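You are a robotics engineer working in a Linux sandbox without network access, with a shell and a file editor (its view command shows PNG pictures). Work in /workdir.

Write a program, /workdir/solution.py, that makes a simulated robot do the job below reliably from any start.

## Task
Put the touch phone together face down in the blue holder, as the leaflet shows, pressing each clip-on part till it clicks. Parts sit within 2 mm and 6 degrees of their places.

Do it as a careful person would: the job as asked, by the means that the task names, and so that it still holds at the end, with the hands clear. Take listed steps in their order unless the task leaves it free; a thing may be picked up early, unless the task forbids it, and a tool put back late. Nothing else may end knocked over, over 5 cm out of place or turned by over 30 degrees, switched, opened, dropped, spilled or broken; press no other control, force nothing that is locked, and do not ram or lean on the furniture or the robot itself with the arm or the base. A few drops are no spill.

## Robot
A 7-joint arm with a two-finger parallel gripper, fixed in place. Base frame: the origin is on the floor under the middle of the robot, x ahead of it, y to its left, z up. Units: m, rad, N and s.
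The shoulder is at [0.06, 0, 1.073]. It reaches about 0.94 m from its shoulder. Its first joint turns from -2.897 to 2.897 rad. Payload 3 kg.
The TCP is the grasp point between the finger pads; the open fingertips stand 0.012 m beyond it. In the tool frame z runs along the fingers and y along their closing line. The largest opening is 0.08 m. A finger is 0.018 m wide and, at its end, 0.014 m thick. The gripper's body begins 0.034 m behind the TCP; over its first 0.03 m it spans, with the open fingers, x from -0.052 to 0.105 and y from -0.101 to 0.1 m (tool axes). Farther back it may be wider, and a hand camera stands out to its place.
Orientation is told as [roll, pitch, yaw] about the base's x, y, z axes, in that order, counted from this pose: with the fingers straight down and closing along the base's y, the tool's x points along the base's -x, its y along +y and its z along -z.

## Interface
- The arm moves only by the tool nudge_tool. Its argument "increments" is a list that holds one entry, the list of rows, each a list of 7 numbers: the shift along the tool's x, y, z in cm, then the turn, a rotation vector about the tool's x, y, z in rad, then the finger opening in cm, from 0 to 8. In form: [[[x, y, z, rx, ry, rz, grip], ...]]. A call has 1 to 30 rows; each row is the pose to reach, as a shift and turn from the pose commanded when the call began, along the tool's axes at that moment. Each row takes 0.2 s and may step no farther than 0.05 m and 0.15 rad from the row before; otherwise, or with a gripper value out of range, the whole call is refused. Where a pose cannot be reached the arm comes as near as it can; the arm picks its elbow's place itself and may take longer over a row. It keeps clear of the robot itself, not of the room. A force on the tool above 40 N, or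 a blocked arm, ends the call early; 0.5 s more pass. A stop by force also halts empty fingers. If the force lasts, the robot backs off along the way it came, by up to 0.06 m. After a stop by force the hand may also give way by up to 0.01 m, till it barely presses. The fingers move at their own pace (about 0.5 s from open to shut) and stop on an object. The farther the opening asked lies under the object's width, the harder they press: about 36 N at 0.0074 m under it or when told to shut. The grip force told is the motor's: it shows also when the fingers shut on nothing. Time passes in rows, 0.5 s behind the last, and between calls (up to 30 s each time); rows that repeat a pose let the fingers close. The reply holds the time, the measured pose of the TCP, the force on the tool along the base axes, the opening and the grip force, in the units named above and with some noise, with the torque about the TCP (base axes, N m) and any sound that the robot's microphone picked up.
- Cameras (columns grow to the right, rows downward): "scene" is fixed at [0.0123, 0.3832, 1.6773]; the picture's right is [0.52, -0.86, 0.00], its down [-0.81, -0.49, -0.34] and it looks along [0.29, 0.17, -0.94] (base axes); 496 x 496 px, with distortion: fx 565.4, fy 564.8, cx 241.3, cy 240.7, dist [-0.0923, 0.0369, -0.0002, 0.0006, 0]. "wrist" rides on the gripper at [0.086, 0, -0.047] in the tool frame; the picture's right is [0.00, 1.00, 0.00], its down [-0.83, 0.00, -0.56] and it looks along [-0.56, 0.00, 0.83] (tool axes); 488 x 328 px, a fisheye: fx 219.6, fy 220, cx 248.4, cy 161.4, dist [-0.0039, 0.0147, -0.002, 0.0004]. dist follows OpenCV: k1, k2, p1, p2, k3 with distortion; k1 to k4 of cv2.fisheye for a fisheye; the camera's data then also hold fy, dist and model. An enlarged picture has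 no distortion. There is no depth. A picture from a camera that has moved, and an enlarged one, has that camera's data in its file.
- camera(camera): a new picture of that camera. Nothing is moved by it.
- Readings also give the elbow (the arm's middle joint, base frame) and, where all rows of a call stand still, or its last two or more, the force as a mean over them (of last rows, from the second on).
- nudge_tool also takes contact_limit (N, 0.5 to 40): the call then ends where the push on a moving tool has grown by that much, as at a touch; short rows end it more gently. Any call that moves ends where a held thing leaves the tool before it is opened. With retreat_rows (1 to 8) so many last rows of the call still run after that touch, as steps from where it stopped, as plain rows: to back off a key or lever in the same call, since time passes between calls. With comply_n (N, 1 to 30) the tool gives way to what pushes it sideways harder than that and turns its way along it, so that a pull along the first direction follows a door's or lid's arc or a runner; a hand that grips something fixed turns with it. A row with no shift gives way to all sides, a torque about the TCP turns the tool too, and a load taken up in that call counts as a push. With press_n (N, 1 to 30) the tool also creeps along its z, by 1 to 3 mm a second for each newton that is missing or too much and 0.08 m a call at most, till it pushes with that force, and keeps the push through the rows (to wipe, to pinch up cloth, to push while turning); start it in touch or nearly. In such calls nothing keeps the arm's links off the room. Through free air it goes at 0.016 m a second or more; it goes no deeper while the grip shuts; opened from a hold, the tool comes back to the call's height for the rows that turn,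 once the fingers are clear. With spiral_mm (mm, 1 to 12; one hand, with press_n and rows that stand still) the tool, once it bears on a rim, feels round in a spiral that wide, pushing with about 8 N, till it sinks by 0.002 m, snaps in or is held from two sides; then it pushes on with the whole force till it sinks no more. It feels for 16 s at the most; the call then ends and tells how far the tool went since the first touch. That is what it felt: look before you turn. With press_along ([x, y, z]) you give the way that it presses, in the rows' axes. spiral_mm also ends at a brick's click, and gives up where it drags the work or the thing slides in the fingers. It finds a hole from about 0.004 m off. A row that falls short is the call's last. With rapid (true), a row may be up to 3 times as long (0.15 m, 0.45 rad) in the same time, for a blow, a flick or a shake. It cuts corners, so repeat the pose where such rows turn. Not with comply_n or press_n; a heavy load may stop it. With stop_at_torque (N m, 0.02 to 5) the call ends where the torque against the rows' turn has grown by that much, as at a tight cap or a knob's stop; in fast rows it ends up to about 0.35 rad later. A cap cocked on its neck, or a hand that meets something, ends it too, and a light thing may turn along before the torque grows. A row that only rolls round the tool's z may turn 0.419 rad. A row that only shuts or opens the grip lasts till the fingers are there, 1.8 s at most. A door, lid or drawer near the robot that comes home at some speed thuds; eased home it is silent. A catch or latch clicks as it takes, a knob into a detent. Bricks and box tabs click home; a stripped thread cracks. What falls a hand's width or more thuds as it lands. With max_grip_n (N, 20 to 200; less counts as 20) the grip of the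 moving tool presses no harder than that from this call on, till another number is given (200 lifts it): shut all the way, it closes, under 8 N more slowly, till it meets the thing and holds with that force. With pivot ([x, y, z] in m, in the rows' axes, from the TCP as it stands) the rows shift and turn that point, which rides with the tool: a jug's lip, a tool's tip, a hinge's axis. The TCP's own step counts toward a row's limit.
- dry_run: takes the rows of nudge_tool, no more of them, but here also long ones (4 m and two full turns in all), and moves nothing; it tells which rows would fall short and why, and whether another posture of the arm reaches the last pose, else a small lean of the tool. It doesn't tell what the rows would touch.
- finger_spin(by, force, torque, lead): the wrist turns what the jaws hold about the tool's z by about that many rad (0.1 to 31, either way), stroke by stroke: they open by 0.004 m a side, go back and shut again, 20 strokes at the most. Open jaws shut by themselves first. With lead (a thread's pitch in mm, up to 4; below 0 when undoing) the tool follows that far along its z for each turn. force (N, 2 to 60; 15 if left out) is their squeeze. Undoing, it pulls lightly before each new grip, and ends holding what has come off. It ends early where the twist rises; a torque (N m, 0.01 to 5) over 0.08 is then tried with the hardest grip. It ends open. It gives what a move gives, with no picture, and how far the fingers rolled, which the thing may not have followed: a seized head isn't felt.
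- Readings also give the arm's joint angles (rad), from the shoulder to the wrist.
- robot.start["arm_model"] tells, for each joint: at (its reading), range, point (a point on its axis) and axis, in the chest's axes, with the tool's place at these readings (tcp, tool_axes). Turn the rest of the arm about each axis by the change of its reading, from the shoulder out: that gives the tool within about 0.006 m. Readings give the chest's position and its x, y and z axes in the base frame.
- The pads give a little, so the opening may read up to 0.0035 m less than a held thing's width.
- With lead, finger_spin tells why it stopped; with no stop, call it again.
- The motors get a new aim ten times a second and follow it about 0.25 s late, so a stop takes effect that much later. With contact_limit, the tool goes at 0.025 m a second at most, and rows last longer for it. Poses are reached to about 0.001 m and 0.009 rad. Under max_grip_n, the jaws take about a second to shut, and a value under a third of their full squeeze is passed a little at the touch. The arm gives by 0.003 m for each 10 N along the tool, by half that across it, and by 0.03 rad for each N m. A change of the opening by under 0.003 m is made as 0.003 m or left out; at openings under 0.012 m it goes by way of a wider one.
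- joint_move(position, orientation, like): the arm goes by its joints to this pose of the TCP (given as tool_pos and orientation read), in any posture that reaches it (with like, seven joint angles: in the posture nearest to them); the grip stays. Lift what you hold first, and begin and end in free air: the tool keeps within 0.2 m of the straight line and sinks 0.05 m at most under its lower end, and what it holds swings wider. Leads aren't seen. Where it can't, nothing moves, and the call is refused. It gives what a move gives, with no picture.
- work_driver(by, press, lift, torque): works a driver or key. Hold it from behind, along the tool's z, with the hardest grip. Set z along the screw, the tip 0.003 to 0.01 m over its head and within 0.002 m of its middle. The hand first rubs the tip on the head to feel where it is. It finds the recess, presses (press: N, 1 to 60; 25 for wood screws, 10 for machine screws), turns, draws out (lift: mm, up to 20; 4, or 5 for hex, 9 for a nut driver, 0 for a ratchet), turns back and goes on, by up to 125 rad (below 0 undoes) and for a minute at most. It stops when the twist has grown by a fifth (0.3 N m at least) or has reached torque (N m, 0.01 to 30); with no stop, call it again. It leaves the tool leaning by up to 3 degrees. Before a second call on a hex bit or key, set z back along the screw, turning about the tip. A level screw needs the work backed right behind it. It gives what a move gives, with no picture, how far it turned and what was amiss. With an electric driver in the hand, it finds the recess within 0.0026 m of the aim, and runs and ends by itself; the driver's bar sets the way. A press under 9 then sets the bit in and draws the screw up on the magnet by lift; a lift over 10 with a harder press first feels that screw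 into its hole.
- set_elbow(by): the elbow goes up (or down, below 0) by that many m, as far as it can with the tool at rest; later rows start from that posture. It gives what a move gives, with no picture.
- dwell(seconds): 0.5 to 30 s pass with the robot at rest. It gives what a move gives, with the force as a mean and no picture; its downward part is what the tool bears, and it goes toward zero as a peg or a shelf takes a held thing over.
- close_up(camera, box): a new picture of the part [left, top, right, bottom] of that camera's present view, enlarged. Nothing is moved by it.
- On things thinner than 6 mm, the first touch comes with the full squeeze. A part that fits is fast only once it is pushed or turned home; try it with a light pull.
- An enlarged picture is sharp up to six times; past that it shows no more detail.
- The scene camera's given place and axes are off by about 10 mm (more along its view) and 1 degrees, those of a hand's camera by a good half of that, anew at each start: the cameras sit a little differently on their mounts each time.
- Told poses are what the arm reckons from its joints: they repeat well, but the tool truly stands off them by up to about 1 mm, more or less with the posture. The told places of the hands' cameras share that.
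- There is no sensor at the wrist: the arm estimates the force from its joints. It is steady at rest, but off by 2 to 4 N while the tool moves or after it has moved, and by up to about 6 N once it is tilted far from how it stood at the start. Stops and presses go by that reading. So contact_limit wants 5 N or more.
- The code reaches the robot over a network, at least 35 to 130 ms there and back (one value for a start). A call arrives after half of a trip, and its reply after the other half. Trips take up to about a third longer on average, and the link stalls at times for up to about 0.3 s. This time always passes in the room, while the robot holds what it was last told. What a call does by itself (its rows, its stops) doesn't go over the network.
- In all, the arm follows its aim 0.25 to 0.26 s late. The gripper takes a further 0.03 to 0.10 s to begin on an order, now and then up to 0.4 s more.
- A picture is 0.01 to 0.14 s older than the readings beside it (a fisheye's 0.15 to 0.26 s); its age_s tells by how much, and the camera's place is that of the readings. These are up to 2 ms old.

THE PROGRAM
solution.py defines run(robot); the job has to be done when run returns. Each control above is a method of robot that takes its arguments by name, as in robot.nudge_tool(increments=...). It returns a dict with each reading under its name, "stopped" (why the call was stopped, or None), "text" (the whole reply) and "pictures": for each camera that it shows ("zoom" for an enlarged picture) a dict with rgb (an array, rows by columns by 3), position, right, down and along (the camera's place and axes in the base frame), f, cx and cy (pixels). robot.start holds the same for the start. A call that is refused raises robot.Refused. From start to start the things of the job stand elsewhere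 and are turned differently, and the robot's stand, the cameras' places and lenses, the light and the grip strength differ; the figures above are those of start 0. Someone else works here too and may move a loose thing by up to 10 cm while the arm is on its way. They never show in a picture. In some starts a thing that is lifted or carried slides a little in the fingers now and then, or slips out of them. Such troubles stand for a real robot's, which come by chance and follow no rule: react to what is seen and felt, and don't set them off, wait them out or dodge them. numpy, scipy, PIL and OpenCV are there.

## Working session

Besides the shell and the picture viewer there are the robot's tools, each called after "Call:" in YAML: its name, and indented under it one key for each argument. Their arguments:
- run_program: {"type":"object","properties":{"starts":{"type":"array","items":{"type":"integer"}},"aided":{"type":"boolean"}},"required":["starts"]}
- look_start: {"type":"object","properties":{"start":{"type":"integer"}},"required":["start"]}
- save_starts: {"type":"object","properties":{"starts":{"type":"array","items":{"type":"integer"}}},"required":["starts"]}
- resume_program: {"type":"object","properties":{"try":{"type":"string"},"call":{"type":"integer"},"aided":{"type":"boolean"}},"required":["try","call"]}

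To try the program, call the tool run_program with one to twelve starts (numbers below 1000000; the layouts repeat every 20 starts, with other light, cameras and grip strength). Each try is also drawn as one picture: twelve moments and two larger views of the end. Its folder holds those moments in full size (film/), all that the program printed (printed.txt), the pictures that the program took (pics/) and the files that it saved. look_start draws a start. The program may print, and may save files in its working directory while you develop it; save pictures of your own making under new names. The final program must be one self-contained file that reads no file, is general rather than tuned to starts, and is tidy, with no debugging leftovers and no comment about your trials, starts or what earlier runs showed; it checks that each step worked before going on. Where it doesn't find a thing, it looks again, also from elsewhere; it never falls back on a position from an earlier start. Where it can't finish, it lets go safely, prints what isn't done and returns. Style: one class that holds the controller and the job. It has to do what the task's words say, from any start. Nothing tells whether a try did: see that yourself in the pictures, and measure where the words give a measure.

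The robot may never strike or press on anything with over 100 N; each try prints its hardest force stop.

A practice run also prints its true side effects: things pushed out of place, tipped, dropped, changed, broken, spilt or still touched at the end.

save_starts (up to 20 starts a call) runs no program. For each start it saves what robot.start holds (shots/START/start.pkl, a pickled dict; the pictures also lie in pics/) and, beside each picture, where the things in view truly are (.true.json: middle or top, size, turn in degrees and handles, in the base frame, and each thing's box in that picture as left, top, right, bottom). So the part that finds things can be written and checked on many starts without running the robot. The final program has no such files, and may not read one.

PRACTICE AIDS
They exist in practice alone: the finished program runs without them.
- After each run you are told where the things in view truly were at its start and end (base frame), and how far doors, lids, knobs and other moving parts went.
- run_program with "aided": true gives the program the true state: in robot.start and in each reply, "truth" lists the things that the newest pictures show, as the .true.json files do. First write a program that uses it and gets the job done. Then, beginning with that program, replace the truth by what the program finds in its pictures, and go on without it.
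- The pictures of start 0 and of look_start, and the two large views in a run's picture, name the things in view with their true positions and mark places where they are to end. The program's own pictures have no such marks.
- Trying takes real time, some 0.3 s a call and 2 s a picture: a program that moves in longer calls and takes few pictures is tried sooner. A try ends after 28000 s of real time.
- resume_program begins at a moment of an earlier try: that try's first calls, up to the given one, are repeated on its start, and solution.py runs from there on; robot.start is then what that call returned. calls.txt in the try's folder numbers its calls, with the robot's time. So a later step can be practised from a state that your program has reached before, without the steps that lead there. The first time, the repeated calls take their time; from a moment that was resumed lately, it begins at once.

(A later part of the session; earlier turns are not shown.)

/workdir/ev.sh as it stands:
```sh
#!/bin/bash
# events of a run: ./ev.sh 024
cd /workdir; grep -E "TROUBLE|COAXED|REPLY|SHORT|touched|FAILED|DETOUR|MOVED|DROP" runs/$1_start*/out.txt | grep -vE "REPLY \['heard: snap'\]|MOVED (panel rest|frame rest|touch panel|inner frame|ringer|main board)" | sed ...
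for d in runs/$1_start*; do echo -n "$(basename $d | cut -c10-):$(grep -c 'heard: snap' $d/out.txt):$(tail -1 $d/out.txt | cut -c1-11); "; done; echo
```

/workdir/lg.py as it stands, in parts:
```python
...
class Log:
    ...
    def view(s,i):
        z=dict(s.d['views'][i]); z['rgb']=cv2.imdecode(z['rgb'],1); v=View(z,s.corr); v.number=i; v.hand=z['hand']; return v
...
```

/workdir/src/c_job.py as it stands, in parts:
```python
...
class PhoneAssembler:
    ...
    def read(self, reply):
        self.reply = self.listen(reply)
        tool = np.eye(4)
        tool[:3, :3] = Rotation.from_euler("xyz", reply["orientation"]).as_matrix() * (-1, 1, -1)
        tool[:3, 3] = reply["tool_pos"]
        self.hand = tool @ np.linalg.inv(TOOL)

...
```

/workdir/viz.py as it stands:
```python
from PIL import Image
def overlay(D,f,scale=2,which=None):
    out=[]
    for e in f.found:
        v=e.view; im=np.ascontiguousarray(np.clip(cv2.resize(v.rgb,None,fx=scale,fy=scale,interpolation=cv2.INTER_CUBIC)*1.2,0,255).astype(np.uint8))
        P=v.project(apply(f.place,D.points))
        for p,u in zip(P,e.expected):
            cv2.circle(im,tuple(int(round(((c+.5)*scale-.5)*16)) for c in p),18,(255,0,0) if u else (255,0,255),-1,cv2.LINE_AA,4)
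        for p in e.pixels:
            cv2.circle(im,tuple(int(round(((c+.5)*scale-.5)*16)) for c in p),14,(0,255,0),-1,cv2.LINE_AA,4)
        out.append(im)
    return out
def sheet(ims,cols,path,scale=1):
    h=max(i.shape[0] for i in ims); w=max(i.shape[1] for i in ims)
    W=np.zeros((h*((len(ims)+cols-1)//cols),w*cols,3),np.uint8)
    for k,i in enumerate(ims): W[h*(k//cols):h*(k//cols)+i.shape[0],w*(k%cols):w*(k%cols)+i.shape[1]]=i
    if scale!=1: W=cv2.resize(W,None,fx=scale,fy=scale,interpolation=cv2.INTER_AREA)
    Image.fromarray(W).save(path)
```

Call:
run_program:
  starts: [21,22,23,24,25,26,28,29,30,31,35,38]
  aided: true

```text
start 21: the program ran to its end; ended at 831 s after 542 calls; force stops 0; side effects: none; picture: runs/025_start21/film.png
truly, at the start (base frame, m): touch panel middle [0.585, 0.348, 0.76], turned -90.0 degrees; white display module middle [0.669, 0.348, 0.757], turned -90.0 degrees; home button middle [0.554, 0.186, 0.757], turned -89.0 degrees; main board middle [0.749, 0.348, 0.757], turned -90.0 degrees; ringer middle [0.598, 0.235, 0.758], turned -89.0 degrees; coin motor middle [0.598, 0.187, 0.758], turned -89.0 degrees; shield can middle [0.555, 0.138, 0.757], turned -89.0 degrees; square camera middle [0.556, 0.09, 0.76], turned -89.0 degrees; inner frame middle [0.567, -0.038, 0.759], turned -89.0 degrees; yellow sim card middle [0.599, 0.139, 0.756], turned -89.0 degrees; memory card middle [0.6, 0.091, 0.756], turned -89.0 degrees; teal battery middle [0.651, -0.038, 0.758], turned -89.0 degrees; rose gold cover middle [0.733, -0.037, 0.759], turned -89.0 degrees; small parts rest middle [0.577, 0.162, 0.748], turned -89.0 degrees; frame rest middle [0.651, -0.038, 0.75], turned -89.0 degrees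; panel rest middle [0.669, 0.348, 0.748], turned -90.0 degrees
truly, at the end (base frame, m): touch panel middle [0.715, 0.17, 0.762], turned -90.0 degrees; inner frame middle [0.715, 0.17, 0.766], turned -90.0 degrees; rose gold cover middle [0.715, 0.17, 0.771], turned -90.0 degrees; small parts rest middle [0.577, 0.162, 0.748], turned -89.0 degrees; panel rest middle [0.669, 0.348, 0.748], turned -90.0 degrees; frame rest middle [0.651, -0.037, 0.75], turned -89.0 degrees; leaflet middle [0.9, 0.155, 0.873], turned -90.0 degrees; green wide plug middle [0.697, -0.209, 0.744], turned -90.0 degrees; green charging lead middle [0.607, -0.235, 0.742]

start 22: the program ran to its end; ended at 847 s after 557 calls; force stops 0; side effects: none; picture: runs/025_start22/film.png
truly, at the start (base frame, m): touch panel middle [0.238, 0.66, 0.76], turned -45.0 degrees; white display module middle [0.298, 0.719, 0.757], turned -45.0 degrees; earpiece middle [0.322, 0.561, 0.757], turned -42.0 degrees; home button middle [0.358, 0.529, 0.757], turned -42.0 degrees; main board middle [0.354, 0.776, 0.757], turned -45.0 degrees; ringer middle [0.352, 0.594, 0.758], turned -42.0 degrees; coin motor middle [0.387, 0.562, 0.758], turned -42.0 degrees; shield can middle [0.394, 0.497, 0.757], turned -42.0 degrees; square camera middle [0.43, 0.465, 0.76], turned -42.0 degrees; inner frame middle [0.506, 0.374, 0.759], turned -52.0 degrees; yellow sim card middle [0.423, 0.53, 0.756], turned -42.0 degrees; memory card middle [0.459, 0.498, 0.756], turned -42.0 degrees; teal battery middle [0.573, 0.425, 0.758], turned -52.0 degrees; rose gold cover middle [0.638, 0.475, 0.759], turned -52.0 degrees; green charging lead middle [0.666, 0.263, 0.742]; red charging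 lead middle [0.744, 0.185, 0.742]
truly, at the end (base frame, m): touch panel middle [0.456, 0.626, 0.762], turned -45.0 degrees; inner frame middle [0.456, 0.626, 0.766], turned -45.0 degrees; rose gold cover middle [0.456, 0.626, 0.771], turned -45.0 degrees; small parts rest middle [0.391, 0.529, 0.748], turned -42.0 degrees; panel rest middle [0.298, 0.719, 0.748], turned -45.0 degrees; frame rest middle [0.573, 0.426, 0.75], turned -53.0 degrees; leaflet middle [0.585, 0.755, 0.873], turned -45.0 degrees; green wide plug middle [0.711, 0.345, 0.744], turned -45.0 degrees; green charging lead middle [0.666, 0.263, 0.742]

start 23: the program ran to its end; ended at 830 s after 565 calls; force stops 0; side effects: none; picture: runs/025_start23/film.png
truly, at the start (base frame, m): touch panel middle [0.026, 0.73, 0.76], turned -45.0 degrees; white display module middle [0.086, 0.79, 0.757], turned -45.0 degrees; earpiece middle [0.088, 0.643, 0.757], turned -45.0 degrees; home button middle [0.122, 0.609, 0.757], turned -45.0 degrees; main board middle [0.142, 0.846, 0.757], turned -45.0 degrees; ringer middle [0.12, 0.674, 0.758], turned -45.0 degrees; coin motor middle [0.153, 0.64, 0.758], turned -45.0 degrees; shield can middle [0.156, 0.575, 0.757], turned -45.0 degrees; square camera middle [0.19, 0.541, 0.76], turned -45.0 degrees; inner frame middle [0.278, 0.479, 0.759], turned -45.0 degrees; yellow sim card middle [0.187, 0.606, 0.756], turned -45.0 degrees; memory card middle [0.221, 0.572, 0.756], turned -45.0 degrees; teal battery middle [0.337, 0.538, 0.758], turned -45.0 degrees; rose gold cover middle [0.395, 0.596, 0.759], turned -45.0 degrees; frame rest middle [0.337, 0.538, 0.75], turned -45.0 degrees; green charging lead middle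 [0.454, 0.334, 0.742]
truly, at the end (base frame, m): touch panel middle [0.245, 0.697, 0.762], turned -45.0 degrees; inner frame middle [0.245, 0.697, 0.766], turned -45.0 degrees; rose gold cover middle [0.245, 0.697, 0.771], turned -45.0 degrees; small parts rest middle [0.155, 0.608, 0.748], turned -45.0 degrees; panel rest middle [0.085, 0.789, 0.748], turned -45.0 degrees; frame rest middle [0.338, 0.538, 0.75], turned -45.0 degrees; leaflet middle [0.373, 0.826, 0.873], turned -45.0 degrees; green wide plug middle [0.499, 0.415, 0.744], turned -45.0 degrees; green charging lead middle [0.454, 0.334, 0.742]

start 24: the program ran to its end; ended at 817 s after 550 calls; force stops 0; side effects: none; picture: runs/025_start24/film.png
truly, at the start (base frame, m): touch panel middle [0.168, 0.66, 0.76], turned -45.0 degrees; white display module middle [0.227, 0.719, 0.757], turned -45.0 degrees; earpiece middle [0.23, 0.572, 0.757], turned -45.0 degrees; home button middle [0.264, 0.538, 0.757], turned -45.0 degrees; main board middle [0.284, 0.776, 0.757], turned -45.0 degrees; ringer middle [0.261, 0.603, 0.758], turned -45.0 degrees; coin motor middle [0.295, 0.569, 0.758], turned -45.0 degrees; shield can middle [0.298, 0.504, 0.757], turned -45.0 degrees; square camera middle [0.332, 0.47, 0.76], turned -45.0 degrees; inner frame middle [0.419, 0.408, 0.759], turned -45.0 degrees; yellow sim card middle [0.329, 0.535, 0.756], turned -45.0 degrees; memory card middle [0.363, 0.501, 0.756], turned -45.0 degrees; teal battery middle [0.479, 0.467, 0.758], turned -45.0 degrees; rose gold cover middle [0.537, 0.525, 0.759], turned -45.0 degrees; green charging lead middle [0.595, 0.263, 0.742]; red charging lead middle [0.673, 0.185, 0.742]
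truly, at the end (base frame, m): touch panel middle [0.386, 0.626, 0.762], turned -45.0 degrees; inner frame middle [0.386, 0.626, 0.766], turned -45.0 degrees; rose gold cover middle [0.386, 0.626, 0.771], turned -45.0 degrees; small parts rest middle [0.296, 0.537, 0.748], turned -45.0 degrees; frame rest middle [0.474, 0.465, 0.75], turned -45.0 degrees; panel rest middle [0.226, 0.719, 0.748], turned -44.0 degrees; leaflet middle [0.517, 0.761, 0.873], turned -45.0 degrees; green wide plug middle [0.64, 0.345, 0.744], turned -45.0 degrees; green charging lead middle [0.595, 0.263, 0.742]

start 25: the program ran to its end; ended at 888 s after 576 calls; force stops 0; side effects: none; picture: runs/025_start25/film.png
truly, at the start (base frame, m): touch panel middle [0.026, 0.73, 0.76], turned -45.0 degrees; white display module middle [0.086, 0.79, 0.757], turned -45.0 degrees; earpiece middle [0.088, 0.643, 0.757], turned -45.0 degrees; home button middle [0.122, 0.609, 0.757], turned -45.0 degrees; main board middle [0.142, 0.846, 0.757], turned -45.0 degrees; ringer middle [0.12, 0.674, 0.758], turned -45.0 degrees; coin motor middle [0.153, 0.64, 0.758], turned -45.0 degrees; shield can middle [0.156, 0.575, 0.757], turned -45.0 degrees; square camera middle [0.19, 0.541, 0.76], turned -45.0 degrees; inner frame middle [0.278, 0.465, 0.759], turned -43.0 degrees; yellow sim card middle [0.187, 0.606, 0.756], turned -45.0 degrees; memory card middle [0.221, 0.572, 0.756], turned -45.0 degrees; teal battery middle [0.335, 0.527, 0.758], turned -43.0 degrees; rose gold cover middle [0.391, 0.587, 0.759], turned -43.0 degrees; frame rest middle [0.335, 0.527, 0.75], turned -43.0 degrees; green charging lead middle [0.454, 0.334, 0.742]
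truly, at the end (base frame, m): touch panel middle [0.244, 0.697, 0.762], turned -45.0 degrees; inner frame middle [0.244, 0.697, 0.766], turned -45.0 degrees; rose gold cover middle [0.244, 0.697, 0.771], turned -45.0 degrees; small parts rest middle [0.155, 0.607, 0.748], turned -45.0 degrees; panel rest middle [0.086, 0.791, 0.748], turned -44.0 degrees; frame rest middle [0.335, 0.528, 0.75], turned -42.0 degrees; leaflet middle [0.373, 0.826, 0.873], turned -45.0 degrees; green wide plug middle [0.499, 0.415, 0.744], turned -45.0 degrees

start 26: the program ran to its end; ended at 823 s after 554 calls; force stops 0; side effects: none; picture: runs/025_start26/film.png
truly, at the start (base frame, m): touch panel middle [0.168, 0.66, 0.76], turned -45.0 degrees; white display module middle [0.227, 0.719, 0.757], turned -45.0 degrees; earpiece middle [0.233, 0.537, 0.757], turned -39.0 degrees; home button middle [0.271, 0.507, 0.757], turned -39.0 degrees; main board middle [0.284, 0.776, 0.757], turned -45.0 degrees; ringer middle [0.261, 0.571, 0.758], turned -39.0 degrees; coin motor middle [0.298, 0.541, 0.758], turned -39.0 degrees; shield can middle [0.308, 0.477, 0.757], turned -39.0 degrees; square camera middle [0.345, 0.447, 0.76], turned -39.0 degrees; inner frame middle [0.427, 0.363, 0.759], turned -44.0 degrees; yellow sim card middle [0.335, 0.511, 0.756], turned -39.0 degrees; memory card middle [0.373, 0.481, 0.756], turned -39.0 degrees; teal battery middle [0.486, 0.423, 0.758], turned -44.0 degrees; rose gold cover middle [0.543, 0.482, 0.759], turned -44.0 degrees; green charging lead middle [0.595, 0.263, 0.742]; frame rest middle [0.486, 0.423, 0.75], turned -44.0 degrees
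truly, at the end (base frame, m): touch panel middle [0.386, 0.626, 0.762], turned -45.0 degrees; inner frame middle [0.386, 0.626, 0.766], turned -45.0 degrees; rose gold cover middle [0.386, 0.626, 0.771], turned -45.0 degrees; small parts rest middle [0.303, 0.509, 0.748], turned -39.0 degrees; panel rest middle [0.227, 0.719, 0.748], turned -45.0 degrees; frame rest middle [0.486, 0.423, 0.75], turned -44.0 degrees; leaflet middle [0.515, 0.755, 0.873], turned -45.0 degrees

start 28: the program ran to its end; ended at 861 s after 560 calls; force stops 0; side effects: none; picture: runs/025_start28/film.png
truly, at the start (base frame, m): touch panel middle [0.132, 0.695, 0.76], turned -45.0 degrees; white display module middle [0.192, 0.754, 0.757], turned -45.0 degrees; earpiece middle [0.207, 0.607, 0.757], turned -49.0 degrees; home button middle [0.238, 0.57, 0.757], turned -49.0 degrees; main board middle [0.248, 0.811, 0.757], turned -45.0 degrees; ringer middle [0.24, 0.635, 0.758], turned -49.0 degrees; coin motor middle [0.271, 0.599, 0.758], turned -49.0 degrees; shield can middle [0.269, 0.534, 0.757], turned -49.0 degrees; square camera middle [0.3, 0.497, 0.76], turned -49.0 degrees; inner frame middle [0.402, 0.401, 0.759], turned -46.0 degrees; yellow sim card middle [0.302, 0.563, 0.756], turned -49.0 degrees; memory card middle [0.334, 0.526, 0.756], turned -49.0 degrees; teal battery middle [0.462, 0.459, 0.758], turned -46.0 degrees; rose gold cover middle [0.521, 0.517, 0.759], turned -46.0 degrees; green charging lead middle [0.56, 0.298, 0.742]; red charging lead middle [0.638, 0.221, 0.742]
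truly, at the end (base frame, m): touch panel middle [0.351, 0.661, 0.762], turned -45.0 degrees; inner frame middle [0.351, 0.661, 0.766], turned -45.0 degrees; rose gold cover middle [0.351, 0.661, 0.771], turned -45.0 degrees; small parts rest middle [0.27, 0.567, 0.748], turned -49.0 degrees; panel rest middle [0.191, 0.754, 0.748], turned -45.0 degrees; frame rest middle [0.462, 0.459, 0.75], turned -46.0 degrees; leaflet middle [0.479, 0.79, 0.873], turned -45.0 degrees; green wide plug middle [0.605, 0.38, 0.744], turned -45.0 degrees; green charging lead middle [0.56, 0.298, 0.742]

start 29: the program ran to its end; ended at 537 s after 338 calls; force stops 0; side effects: none; picture: runs/025_start29/film.png
truly, at the start (base frame, m): touch panel middle [0.097, 0.73, 0.76], turned -45.0 degrees; white display module middle [0.156, 0.79, 0.757], turned -45.0 degrees; earpiece middle [0.157, 0.609, 0.757], turned -44.0 degrees; home button middle [0.192, 0.576, 0.757], turned -44.0 degrees; main board middle [0.213, 0.846, 0.757], turned -45.0 degrees; ringer middle [0.187, 0.641, 0.758], turned -44.0 degrees; coin motor middle [0.222, 0.607, 0.758], turned -44.0 degrees; shield can middle [0.226, 0.542, 0.757], turned -44.0 degrees; square camera middle [0.261, 0.509, 0.76], turned -44.0 degrees; inner frame middle [0.367, 0.46, 0.759], turned -45.0 degrees; yellow sim card middle [0.257, 0.574, 0.756], turned -44.0 degrees; memory card middle [0.291, 0.541, 0.756], turned -44.0 degrees; teal battery middle [0.426, 0.52, 0.758], turned -45.0 degrees; rose gold cover middle [0.484, 0.578, 0.759], turned -45.0 degrees; small parts rest middle [0.224, 0.575, 0.748], turned -44.0 degrees; frame rest middle [0.426, 0.52, 0.75], turned -45.0 degrees
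truly, at the end (base frame, m): touch panel middle [0.316, 0.697, 0.762], turned -45.0 degrees; white display module middle [0.316, 0.697, 0.761], turned -45.0 degrees; earpiece middle [0.348, 0.664, 0.762], turned -5.0 degrees; home button middle [0.283, 0.73, 0.761], turned -45.0 degrees; main board middle [0.214, 0.846, 0.757], turned -45.0 degrees; ringer middle [0.187, 0.64, 0.758], turned -44.0 degrees; coin motor middle [0.222, 0.607, 0.758], turned -44.0 degrees; shield can middle [0.226, 0.542, 0.757], turned -44.0 degrees; square camera middle [0.261, 0.509, 0.76], turned -44.0 degrees; inner frame middle [0.367, 0.46, 0.759], turned -45.0 degrees; yellow sim card middle [0.257, 0.574, 0.756], turned -44.0 degrees; memory card middle [0.291, 0.541, 0.756], turned -44.0 degrees; teal battery middle [0.426, 0.52, 0.758], turned -45.0 degrees; rose gold cover middle [0.484, 0.578, 0.759], turned -45.0 degrees; small parts rest middle [0.224, 0.575, 0.748], turned -44.0 degrees; panel rest middle [0.157, 0.79, 0.748], turned -45.0 degrees
"the {part.name} was not found")
<run_path>.Trouble: the earpiece was not found

start 30: the program ran to its end; ended at 821 s after 538 calls; force stops 0; side effects: none; picture: runs/025_start30/film.png
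truly, at the start (base frame, m): touch panel middle [0.062, 0.695, 0.76], turned -45.0 degrees; white display module middle [0.121, 0.754, 0.757], turned -45.0 degrees; earpiece middle [0.146, 0.595, 0.757], turned -48.0 degrees; home button middle [0.178, 0.559, 0.757], turned -48.0 degrees; main board middle [0.177, 0.811, 0.757], turned -45.0 degrees; ringer middle [0.179, 0.625, 0.758], turned -48.0 degrees; coin motor middle [0.211, 0.589, 0.758], turned -48.0 degrees; shield can middle [0.21, 0.524, 0.757], turned -48.0 degrees; square camera middle [0.242, 0.488, 0.76], turned -48.0 degrees; inner frame middle [0.329, 0.413, 0.759], turned -49.0 degrees; yellow sim card middle [0.243, 0.553, 0.756], turned -48.0 degrees; memory card middle [0.275, 0.518, 0.756], turned -48.0 degrees; teal battery middle [0.392, 0.469, 0.758], turned -49.0 degrees; rose gold cover middle [0.454, 0.523, 0.759], turned -49.0 degrees; small parts rest middle [0.21, 0.556, 0.748], turned -48.0 degrees; panel rest middle [0.121, 0.754, 0.748], turned -45.0 degrees
truly, at the end (base frame, m): touch panel middle [0.28, 0.661, 0.762], turned -45.0 degrees; inner frame middle [0.28, 0.661, 0.766], turned -45.0 degrees; rose gold cover middle [0.28, 0.661, 0.771], turned -45.0 degrees; small parts rest middle [0.21, 0.556, 0.748], turned -48.0 degrees; panel rest middle [0.122, 0.754, 0.748], turned -45.0 degrees; frame rest middle [0.392, 0.468, 0.75], turned -49.0 degrees; leaflet middle [0.409, 0.79, 0.873], turned -45.0 degrees; green wide plug middle [0.534, 0.38, 0.744], turned -45.0 degrees; green charging lead middle [0.489, 0.298, 0.742]

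start 31: the program ran to its end; ended at 825 s after 560 calls; force stops 0; side effects: none; picture: runs/025_start31/film.png
truly, at the start (base frame, m): touch panel middle [0.168, 0.73, 0.76], turned -45.0 degrees; white display module middle [0.227, 0.79, 0.757], turned -45.0 degrees; earpiece middle [0.221, 0.616, 0.757], turned -45.0 degrees; home button middle [0.255, 0.582, 0.757], turned -45.0 degrees; main board middle [0.284, 0.846, 0.757], turned -45.0 degrees; ringer middle [0.252, 0.647, 0.758], turned -45.0 degrees; shield can middle [0.289, 0.548, 0.757], turned -45.0 degrees; square camera middle [0.323, 0.514, 0.76], turned -45.0 degrees; inner frame middle [0.43, 0.45, 0.759], turned -50.0 degrees; yellow sim card middle [0.32, 0.579, 0.756], turned -45.0 degrees; memory card middle [0.354, 0.545, 0.756], turned -45.0 degrees; teal battery middle [0.495, 0.504, 0.758], turned -50.0 degrees; rose gold cover middle [0.558, 0.556, 0.759], turned -50.0 degrees; small parts rest middle [0.287, 0.58, 0.748], turned -45.0 degrees
truly, at the end (base frame, m): touch panel middle [0.386, 0.697, 0.762], turned -45.0 degrees; inner frame middle [0.386, 0.697, 0.766], turned -45.0 degrees; rose gold cover middle [0.386, 0.697, 0.771], turned -45.0 degrees; small parts rest middle [0.287, 0.58, 0.748], turned -45.0 degrees; panel rest middle [0.228, 0.789, 0.748], turned -45.0 degrees; frame rest middle [0.496, 0.504, 0.75], turned -50.0 degrees; leaflet middle [0.515, 0.826, 0.873], turned -45.0 degrees; green wide plug middle [0.64, 0.415, 0.744], turned -45.0 degrees; green charging lead middle [0.595, 0.334, 0.742]

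start 35: the program ran to its end; ended at 887 s after 573 calls; force stops 1, the hardest at 40 N; side effects: none; picture: runs/025_start35/film.png
truly, at the start (base frame, m): touch panel middle [0.168, 0.589, 0.76], turned -45.0 degrees; white display module middle [0.227, 0.648, 0.757], turned -45.0 degrees; earpiece middle [0.227, 0.471, 0.757], turned -41.0 degrees; home button middle [0.263, 0.44, 0.757], turned -41.0 degrees; main board middle [0.284, 0.705, 0.757], turned -45.0 degrees; ringer middle [0.256, 0.505, 0.758], turned -41.0 degrees; coin motor middle [0.292, 0.473, 0.758], turned -41.0 degrees; shield can middle [0.3, 0.409, 0.757], turned -41.0 degrees; square camera middle [0.336, 0.377, 0.76], turned -41.0 degrees; inner frame middle [0.449, 0.299, 0.759], turned -41.0 degrees; yellow sim card middle [0.328, 0.442, 0.756], turned -41.0 degrees; memory card middle [0.365, 0.411, 0.756], turned -41.0 degrees; teal battery middle [0.504, 0.363, 0.758], turned -41.0 degrees; rose gold cover middle [0.558, 0.425, 0.759], turned -41.0 degrees
truly, at the end (base frame, m): touch panel middle [0.386, 0.556, 0.762], turned -45.0 degrees; inner frame middle [0.386, 0.556, 0.766], turned -45.0 degrees; rose gold cover middle [0.386, 0.556, 0.771], turned -46.0 degrees; small parts rest middle [0.296, 0.441, 0.748], turned -41.0 degrees; panel rest middle [0.228, 0.648, 0.748], turned -45.0 degrees; frame rest middle [0.504, 0.363, 0.75], turned -41.0 degrees; leaflet middle [0.521, 0.682, 0.873], turned -45.0 degrees; green wide plug middle [0.64, 0.274, 0.744], turned -45.0 degrees; green charging lead middle [0.595, 0.192, 0.742]

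start 38: the program ran to its end; ended at 416 s after 257 calls; force stops 0; side effects: none; picture: runs/025_start38/film.png
truly, at the start (base frame, m): touch panel middle [0.168, 0.73, 0.76], turned -45.0 degrees; white display module middle [0.227, 0.79, 0.757], turned -45.0 degrees; earpiece middle [0.23, 0.643, 0.757], turned -45.0 degrees; home button middle [0.264, 0.609, 0.757], turned -45.0 degrees; main board middle [0.284, 0.846, 0.757], turned -45.0 degrees; ringer middle [0.261, 0.674, 0.758], turned -45.0 degrees; shield can middle [0.298, 0.575, 0.757], turned -45.0 degrees; square camera middle [0.332, 0.541, 0.76], turned -45.0 degrees; inner frame middle [0.42, 0.459, 0.759], turned -43.0 degrees; yellow sim card middle [0.329, 0.606, 0.756], turned -45.0 degrees; memory card middle [0.363, 0.572, 0.756], turned -45.0 degrees; teal battery middle [0.478, 0.52, 0.758], turned -43.0 degrees; rose gold cover middle [0.534, 0.58, 0.759], turned -43.0 degrees
truly, at the end (base frame, m): touch panel middle [0.386, 0.697, 0.762], turned -45.0 degrees; white display module middle [0.386, 0.697, 0.761], turned -45.0 degrees; earpiece middle [0.419, 0.664, 0.762], turned -5.0 degrees; home button middle [0.353, 0.73, 0.761], turned -47.0 degrees; main board middle [0.284, 0.846, 0.757], turned -45.0 degrees; ringer middle [0.261, 0.674, 0.758], turned -45.0 degrees; coin motor middle [0.295, 0.64, 0.758], turned -45.0 degrees; shield can middle [0.298, 0.575, 0.757], turned -45.0 degrees; square camera middle [0.332, 0.541, 0.76], turned -45.0 degrees; inner frame middle [0.42, 0.459, 0.759], turned -43.0 degrees; yellow sim card middle [0.329, 0.606, 0.756], turned -45.0 degrees; memory card middle [0.363, 0.572, 0.756], turned -45.0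 degrees; teal battery middle [0.478, 0.52, 0.758], turned -43.0 degrees; rose gold cover middle [0.534, 0.58, 0.759], turned -43.0 degrees; small parts rest middle [0.296, 0.607, 0.748], turned -45.0 degrees; panel rest middle [0.228, 0.79, 0.748], turned -45.0 degrees
"the {part.name} was not found")
<run_path>.Trouble: the earpiece was not found
```

```bash
cd /workdir; ./ev.sh 025; for s in 29 38; do echo "--- $s"; sed -n '/===== earpiece/,$p' runs/025_start$s/out.txt | grep -vE "drift|settle" | cut -c1-150 | head -32; done
```

```text
22:c128 COAXED home button [-0.27  0.48  1.22  4.   -2.    1.76] [-2.3, -0.8, 4.7]
22:c138 COAXED home button [-0.2   0.15  2.38  1.   -0.   -0.24] [0.5, -0.6, 3.5]
25:c180 COAXED earpiece [ 1.67  0.9   0.78  0.01 -3.    5.79] [0.7, -0.8, 3.7]
25:c484 MOVED coin motor [266. 656. 769. -45.] [268. 656. 769. -40.]
26:c111 TROUBLE the home button has slid in the fingers [  -46.05    -0.57    17.3      4.71    -1.55 -1563.05]
26:c129 TROUBLE the home button has slid in the fingers [  -45.58     0.08    17.7      3.93    10.21 -1571.02]
26:c434 COAXED memory card [ 0.01  0.33 -0.09 -2.   -2.    0.8 ] [-1.6, 1.2, 0.0]
28:c214 COAXED main board [-0.09  0.47  1.3   2.   -2.   -1.71] [0.2, -0.2, 2.4]
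29:c160 COAXED home button [-1.27 -0.04  1.61  2.02  8.99 -5.5 ] [-2.2, 1.2, 4.8]
29:c256 touched [    4.73    -2.96    17.63    60.04   196.65 -1618.24]
29:c256 TROUBLE the fingers found no room beside the earpiece [  -40.03     5.45    14.01   264.51  -215.67 -1539.53]
29:c326 FAILED ", line 1190, in assemble |     self.fit_part(part) |     ~~~~~~~~~~~~~^^^^^^ |   File "solution.py", line 1260, in fit_part |     supe
35:c235 MOVED home button [353. 588. 761. -43.] [353. 588. 761. -46.]
35:c248 REPLY ['heard: snap', 'stopped in row 2: the force on the tool passed its limit at ']
35:c350 COAXED coin motor [ 0.51 -0.71  2.12  0.   -3.    3.15] [-3.3, -1.6, 5.8]
38:c245 FAILED ", line 1190, in assemble |     self.fit_part(part) |     ~~~~~~~~~~~~~^^^^^^ |   File "solution.py", line 1260, in fit_part |     supe
21:7:c542 DONE; 22:7:c557 DONE; 23:7:c565 DONE; 24:7:c550 DONE; 25:7:c576 DONE; 26:7:c554 DONE; 28:7:c560 DONE; 29:0:c335 MOVED ; 30:7:c538 DONE; 31:7:c560 DONE; 35:7:c573 DONE; 38:0:c254 MOVED ; 
--- 29
c165 ===== earpiece
c169 base touch panel [ 0.28 -0.19 -0.08 -0.26 -0.33  5.75] q=0.58 w=0.01 fit#17 v62
c169 candidates 0.61[ -50.  -175.2   -2.     0. ] 0.48[ 46.  -36.4  -2.    0. ] 0.48[208.  -37.2  -2.    0. ]
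c173 match earpiece 0.89 [ 0.19  0.21 -0.42 -0.04 -0.   25.57] q=1.00 w=1.00 fit#18 v64
c176 gripped earpiece 0.0050 22.60 [-0.4, -0.5, -1.9] [-0.28  0.    1.14]
c177 truth-in-hand [-0.77  0.23  3.  ]
c177 held earpiece 0.0050 [ 0.11  0.3   0.04 -1.43  0.04 -0.42] q=1.00 w=1.00 fit#19 v66
c181 truth-in-hand [-0.82  0.09  2.5 ]
c181 hold earpiece 0.0000 v67
c183 lowered earpiece False [-0.06  0.32  7.43 -2.05 -5.43 -2.87] 0.0354 [-0.8, 0.8, 0.0]
c184 truth-in-hand [-0.74  0.16  2.8 ]
c184 hold earpiece 0.0000 v68
c190 match earpiece 0.49 [  1.13  -0.62   3.19 -94.87  -0.75 -49.74] q=0.37 w=0.26 fit#20 v69
c190 match earpiece 0.32 [   1.57    0.22    1.26  250.07 -396.03  -54.49] q=0.71 w=0.66 fit#21 v69
c192 candidates 0.50[  60.09    9.96   -2.   3141.59] 0.46[  33.69   24.36  -14.   3141.59]
c196 match earpiece 0.46 [ -1.84   0.24   2.58 182.47 487.23  28.54] q=0.63 w=0.42 fit#22 v72
c200 match earpiece 0.49 [  0.29  -4.12   4.35  79.71 450.31  22.63] q=0.64 w=0.51 fit#23 v74
c202 candidates 0.48[  62.49   10.76  -14.   3141.59] 0.47[35.29 21.16 -2.    0.  ] 0.47[17.69 15.56 -2.    0.  ]
c206 match earpiece 0.54 [  -2.89   -2.67    8.5  -256.64  -28.07   29.84] q=0.62 w=0.54 fit#24 v77
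c210 match earpiece 0.46 [   5.26  -10.87    2.82  182.29 -224.8   -15.43] q=0.60 w=0.57 fit#25 v79
c222 candidates 0.50[-46.  -36.4  -2.    0. ] 0.49[ 46.  -36.4  -2.    0. ] 0.48[-128.8   26.    -2.     0. ]
c226 match earpiece 0.33 [   6.38   -4.53   -0.85   -0.01   -0.02 -105.02] q=0.18 w=0.14 fit#26 v87
c230 match earpiece 0.36 [  5.92  -0.71  -1.85   0.01  -0.01 -13.83] q=0.20 w=0.14 fit#27 v89
c234 match earpiece 0.44 [-1.22 -0.06 -1.01 -0.02 -0.11  7.1 ] q=0.45 w=0.34 fit#28 v91
c246 candidates 0.65[   95.2  -130.4    -2.  -1496. ] 0.52[ -42.8     5.2   -14.   3141.59] 0.51[  46.    -35.6    -2.   3141.59]
c250 match earpiece 0.77 [ -1.13  -2.39  -0.71 -14.02   1.17 -49.09] q=0.55 w=0.37 fit#29 v99
c254 match earpiece 0.55 [   5.16    0.65   -1.32 -137.41 -394.39   43.43] q=0.72 w=0.69 fit#30 v101
c256 touched [    4.73    -2.96    17.63    60.04   196.65 -1618.24]
c256 TROUBLE the fingers found no room beside the earpiece [  -40.03     5.45    14.01   264.51  -215.67 -1539.53]
c259 candidates 0.54[ -41.64   -1.35  -14.   3141.59] 0.47[ -34.44  -19.75   -2.   3141.59] 0.47[ -35.24   21.85   -2.   3141.59]
c263 match earpiece 0.52 [   4.45    1.22    1.72  -49.07 -638.59   21.46] q=0.75 w=0.75 fit#31 v104
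c267 match earpiece 0.38 [   1.1    -1.75    5.13  121.49 -123.9    11.58] q=0.53 w=0.48 fit#32 v106
--- 38
c153 ===== earpiece
c157 base touch panel [ 0.06 -0.22  0.04  0.09  0.14  0.69] q=0.51 w=0.02 fit#16 v57
c157 candidates 0.60[ -71.6 -148.8   -2.    -0. ] 0.48[ 46.  -36.4  -2.   -0. ] 0.47[-39.6 -36.4  -2.   -0. ]
c161 match earpiece 0.90 [-0.61 -0.01 -0.12 -0.2   0.01 -0.05] q=1.00 w=1.00 fit#17 v59
c165 gripped earpiece 0.0051 22.30 [-1.1, -1.4, 0.8] [0.52 0.   0.97]
c166 truth-in-hand [ 1.15 -0.04  2.2 ]
c166 held earpiece 0.0051 [-0.15 -0.28 -0.02 -2.15 -0.04 -0.36] q=1.00 w=1.00 fit#18 v61
c170 truth-in-hand [0.81 0.36 1.5 ]
c170 hold earpiece 0.0000 v62
c174 lowered earpiece False [ 0.07  0.24  7.16  0.04  0.85 -1.55] -0.0015 [0.0, -0.7, -0.4]
c175 truth-in-hand [1.23 0.22 1.5 ]
c175 hold earpiece 0.0000 v63
c181 match earpiece 0.43 [ 1.14 -0.3   3.11  3.07 33.9  -1.22] q=0.52 w=0.42 fit#19 v64
c181 match earpiece 0.36 [  0.25  -1.52   5.2  372.03 456.75  92.78] q=0.77 w=0.71 fit#20 v64
c183 candidates 0.52[  59.82   11.54   -2.   3141.59] 0.51[59.82 -7.66 -2.   -0.  ]
c187 match earpiece 0.37 [ -1.33  -1.63   6.2   65.95 506.14  20.6 ] q=0.77 w=0.72 fit#21 v67
c191 match earpiece 0.36 [ -1.45   2.71   4.96 277.88 517.08  60.31] q=0.74 w=0.70 fit#22 v69
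c193 candidates 0.51[  60.62    9.94   -2.   3141.59]
c197 match earpiece 0.45 [  -1.39   -2.52    9.95 -226.49  123.03    5.5 ] q=0.67 w=0.57 fit#23 v72
c209 candidates 0.50[187.2 -68.8  -2.   -0. ] 0.48[ 46.  -36.4  -2.   -0. ] 0.47[-46.  -36.4  -2.   -0. ]
c213 match earpiece 0.52 [-4.67 -1.68  1.77 -0.02  0.   15.11] q=0.63 w=0.48 fit#24 v80
c217 match earpiece 0.35 [  5.99  -0.22   1.25  -0.07  -0.01 -12.14] q=0.32 w=0.32 fit#25 v82
c221 match earpiece 0.28 [-6.07  1.17 -0.66  0.06  0.01 16.52] q=0.27 w=0.22 fit#26 v84
c233 candidates 0.60[   66.8  -113.6    10.  -1496. ] 0.53[  74.8 -104.   -14.  1645.6] 0.50[-42.8 -38.   10.   -0. ]
c237 match earpiece 0.66 [ -6.33   5.75  -1.26  -7.51  23.18 -74.  ] q=0.61 w=0.43 fit#27 v92
c241 match earpiece 0.77 [  2.4   -2.46  -2.53 261.53  14.16 -73.54] q=0.63 w=0.51 fit#28 v94
c245 match earpiece 0.40 [   8.42   13.12    7.82   56.62 -398.3    -4.08] q=0.55 w=0.46 fit#29 v96
c245 FAILED ", line 1190, in assemble |     self.fit_part(part) |     ~~~~~~~~~~~~~^^^^^^ |   File "solution.py", line 1260, in fit_part |     super()
c250 match stand 0.74 [ 2.91 -0.05  0.66  0.01  0.07 -0.16] q=0.81 w=0.81 fit#30 v98
c253 stand 0.0357
c254 MOVED main board [262. 824. 757. -45.] [284. 846. 757. -45.]
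c254 MOVED panel rest [205. 768. 748. -45.] [228. 790. 748. -45.]
```

```bash
cd /workdir; cat t16.py; python3 - <<'E'
exec(open('lg.py').read())
ims=[]
for run,ns in (('25:29',(66,68,69,70)),('25:38',(61,63,64,65))):
    L=Log(run)
    for n in ns: ims.append(np.clip(L.view(n).rgb*1.25,0,255).astype(np.uint8))
sheet(ims,4,'pics/o.png',.8)
E
grep -E "^c18[3-7] " runs/025_start29/replies.txt | cut -c1-330;  grep -E "^c17[4-8] " runs/025_start38/replies.txt | cut -c1-330
```

```text
exec(open('lg.py').read())
G=Log(sys.argv[1])
ims=[np.ascontiguousarray(G.view(int(a)).rgb.astype(np.uint8)) for a in sys.argv[2:]]
for i,a in zip(ims,sys.argv[2:]): cv2.putText(i,a,(4,16),0,.55,(255,255,0),1)
sheet(ims,4 if len(ims)>9 else 3,'pics/o.png',.8 if len(ims)>9 else 1)
c183 nudge_tool 6 [-0.   -0.    0.21  0.   -0.   -0.    0.  ] {'contact_limit': 6} STOP= None | clock: 283.9 | tool_pos: [0.3484, 0.6636, 0.7782] | orientation: [0.002, 0.004, 0.785] | ft_force: [-0.8, 0.8, 0.0] | mean force: [-0.66, 0.84, -0.01] | ft_torque: [0.0, -0.02, 0.05] | grip_width: 0.005 | grip_force: 22.6 | joint angl
c185 nudge_tool 6 [0.  0.  0.  0.  0.  0.  1.1] {} STOP= None | clock: 286.0 | tool_pos: [0.3483, 0.6635, 0.7782] | orientation: [-0.003, -0.003, 0.785] | ft_force: [-0.2, 0.0, -0.6] | mean force: [-0.24, 0.12, -0.53] | ft_torque: [0.09, 0.19, 0.02] | grip_width: 0.011 | grip_force: 0.1 | joint angles: [1.131, 0.934, 0.038, 1.41
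c186 nudge_tool 6 [ 0.   0.  -0.9  0.  -0.  -0.   1.1] {} STOP= None | clock: 287.8 | tool_pos: [0.3482, 0.6636, 0.7868] | orientation: [-0.003, -0.003, 0.785] | ft_force: [1.8, -0.7, -1.7] | mean force: [1.69, -0.76, -1.64] | ft_torque: [0.19, 0.22, -0.27] | grip_width: 0.011 | grip_force: 0.1 | joint angles: [1.129, 0.916, 0.0
c187 nudge_tool 7 [-6.57  0.01 -2.79 -0.    0.   -0.    8.  ] {} STOP= None | clock: 289.8 | tool_pos: [0.3944, 0.7099, 0.8148] | orientation: [0.003, -0.003, 0.785] | ft_force: [-1.6, -1.3, 0.0] | mean force: [-1.32, -1.31, -0.24] | ft_torque: [0.1, -0.1, -0.03] | grip_width: 0.0797 | grip_force: 0.1 | joint angles: [1.107, 1.1
c174 nudge_tool 5 [ 0.  -0.   0.2 -0.  -0.   0.   0. ] {'contact_limit': 6} STOP= None | clock: 277.5 | tool_pos: [0.4187, 0.665, 0.7785] | orientation: [0.0, -0.003, 0.782] | ft_force: [0.0, -0.7, -0.4] | mean force: [-0.07, -0.63, -0.44] | ft_torque: [0.08, -0.18, -0.03] | grip_width: 0.0051 | grip_force: 22.0 | joint angles: 
c176 nudge_tool 6 [0.   0.   0.   0.   0.   0.   1.11] {} STOP= None | clock: 279.7 | tool_pos: [0.4187, 0.665, 0.7786] | orientation: [0.0, -0.004, 0.79] | ft_force: [0.0, -1.1, 0.4] | mean force: [0.01, -1.09, 0.29] | ft_torque: [0.17, -0.18, 0.0] | grip_width: 0.0111 | grip_force: 0.1 | joint angles: [1.049, 1.045, 0.04, 1.19
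c177 nudge_tool 6 [-0.    0.   -0.9  -0.   -0.    0.    1.11] {} STOP= None | clock: 281.5 | tool_pos: [0.4182, 0.6653, 0.7875] | orientation: [0.0, -0.004, 0.79] | ft_force: [-0.6, -0.2, -1.1] | mean force: [-0.56, -0.31, -1.09] | ft_torque: [-0.09, -0.2, -0.07] | grip_width: 0.0111 | grip_force: 0.1 | joint angles: [1.049, 1.0
c178 nudge_tool 6 [-4.28 -0.6  -2.77  0.    0.    0.    8.  ] {} STOP= None | clock: 283.4 | tool_pos: [0.4529, 0.6913, 0.8149] | orientation: [0.005, 0.002, 0.782] | ft_force: [-0.1, -0.9, -2.6] | mean force: [-0.15, -0.77, -2.16] | ft_torque: [-0.01, -0.17, -0.12] | grip_width: 0.0798 | grip_force: 0.1 | joint angles: [1.031, 
```

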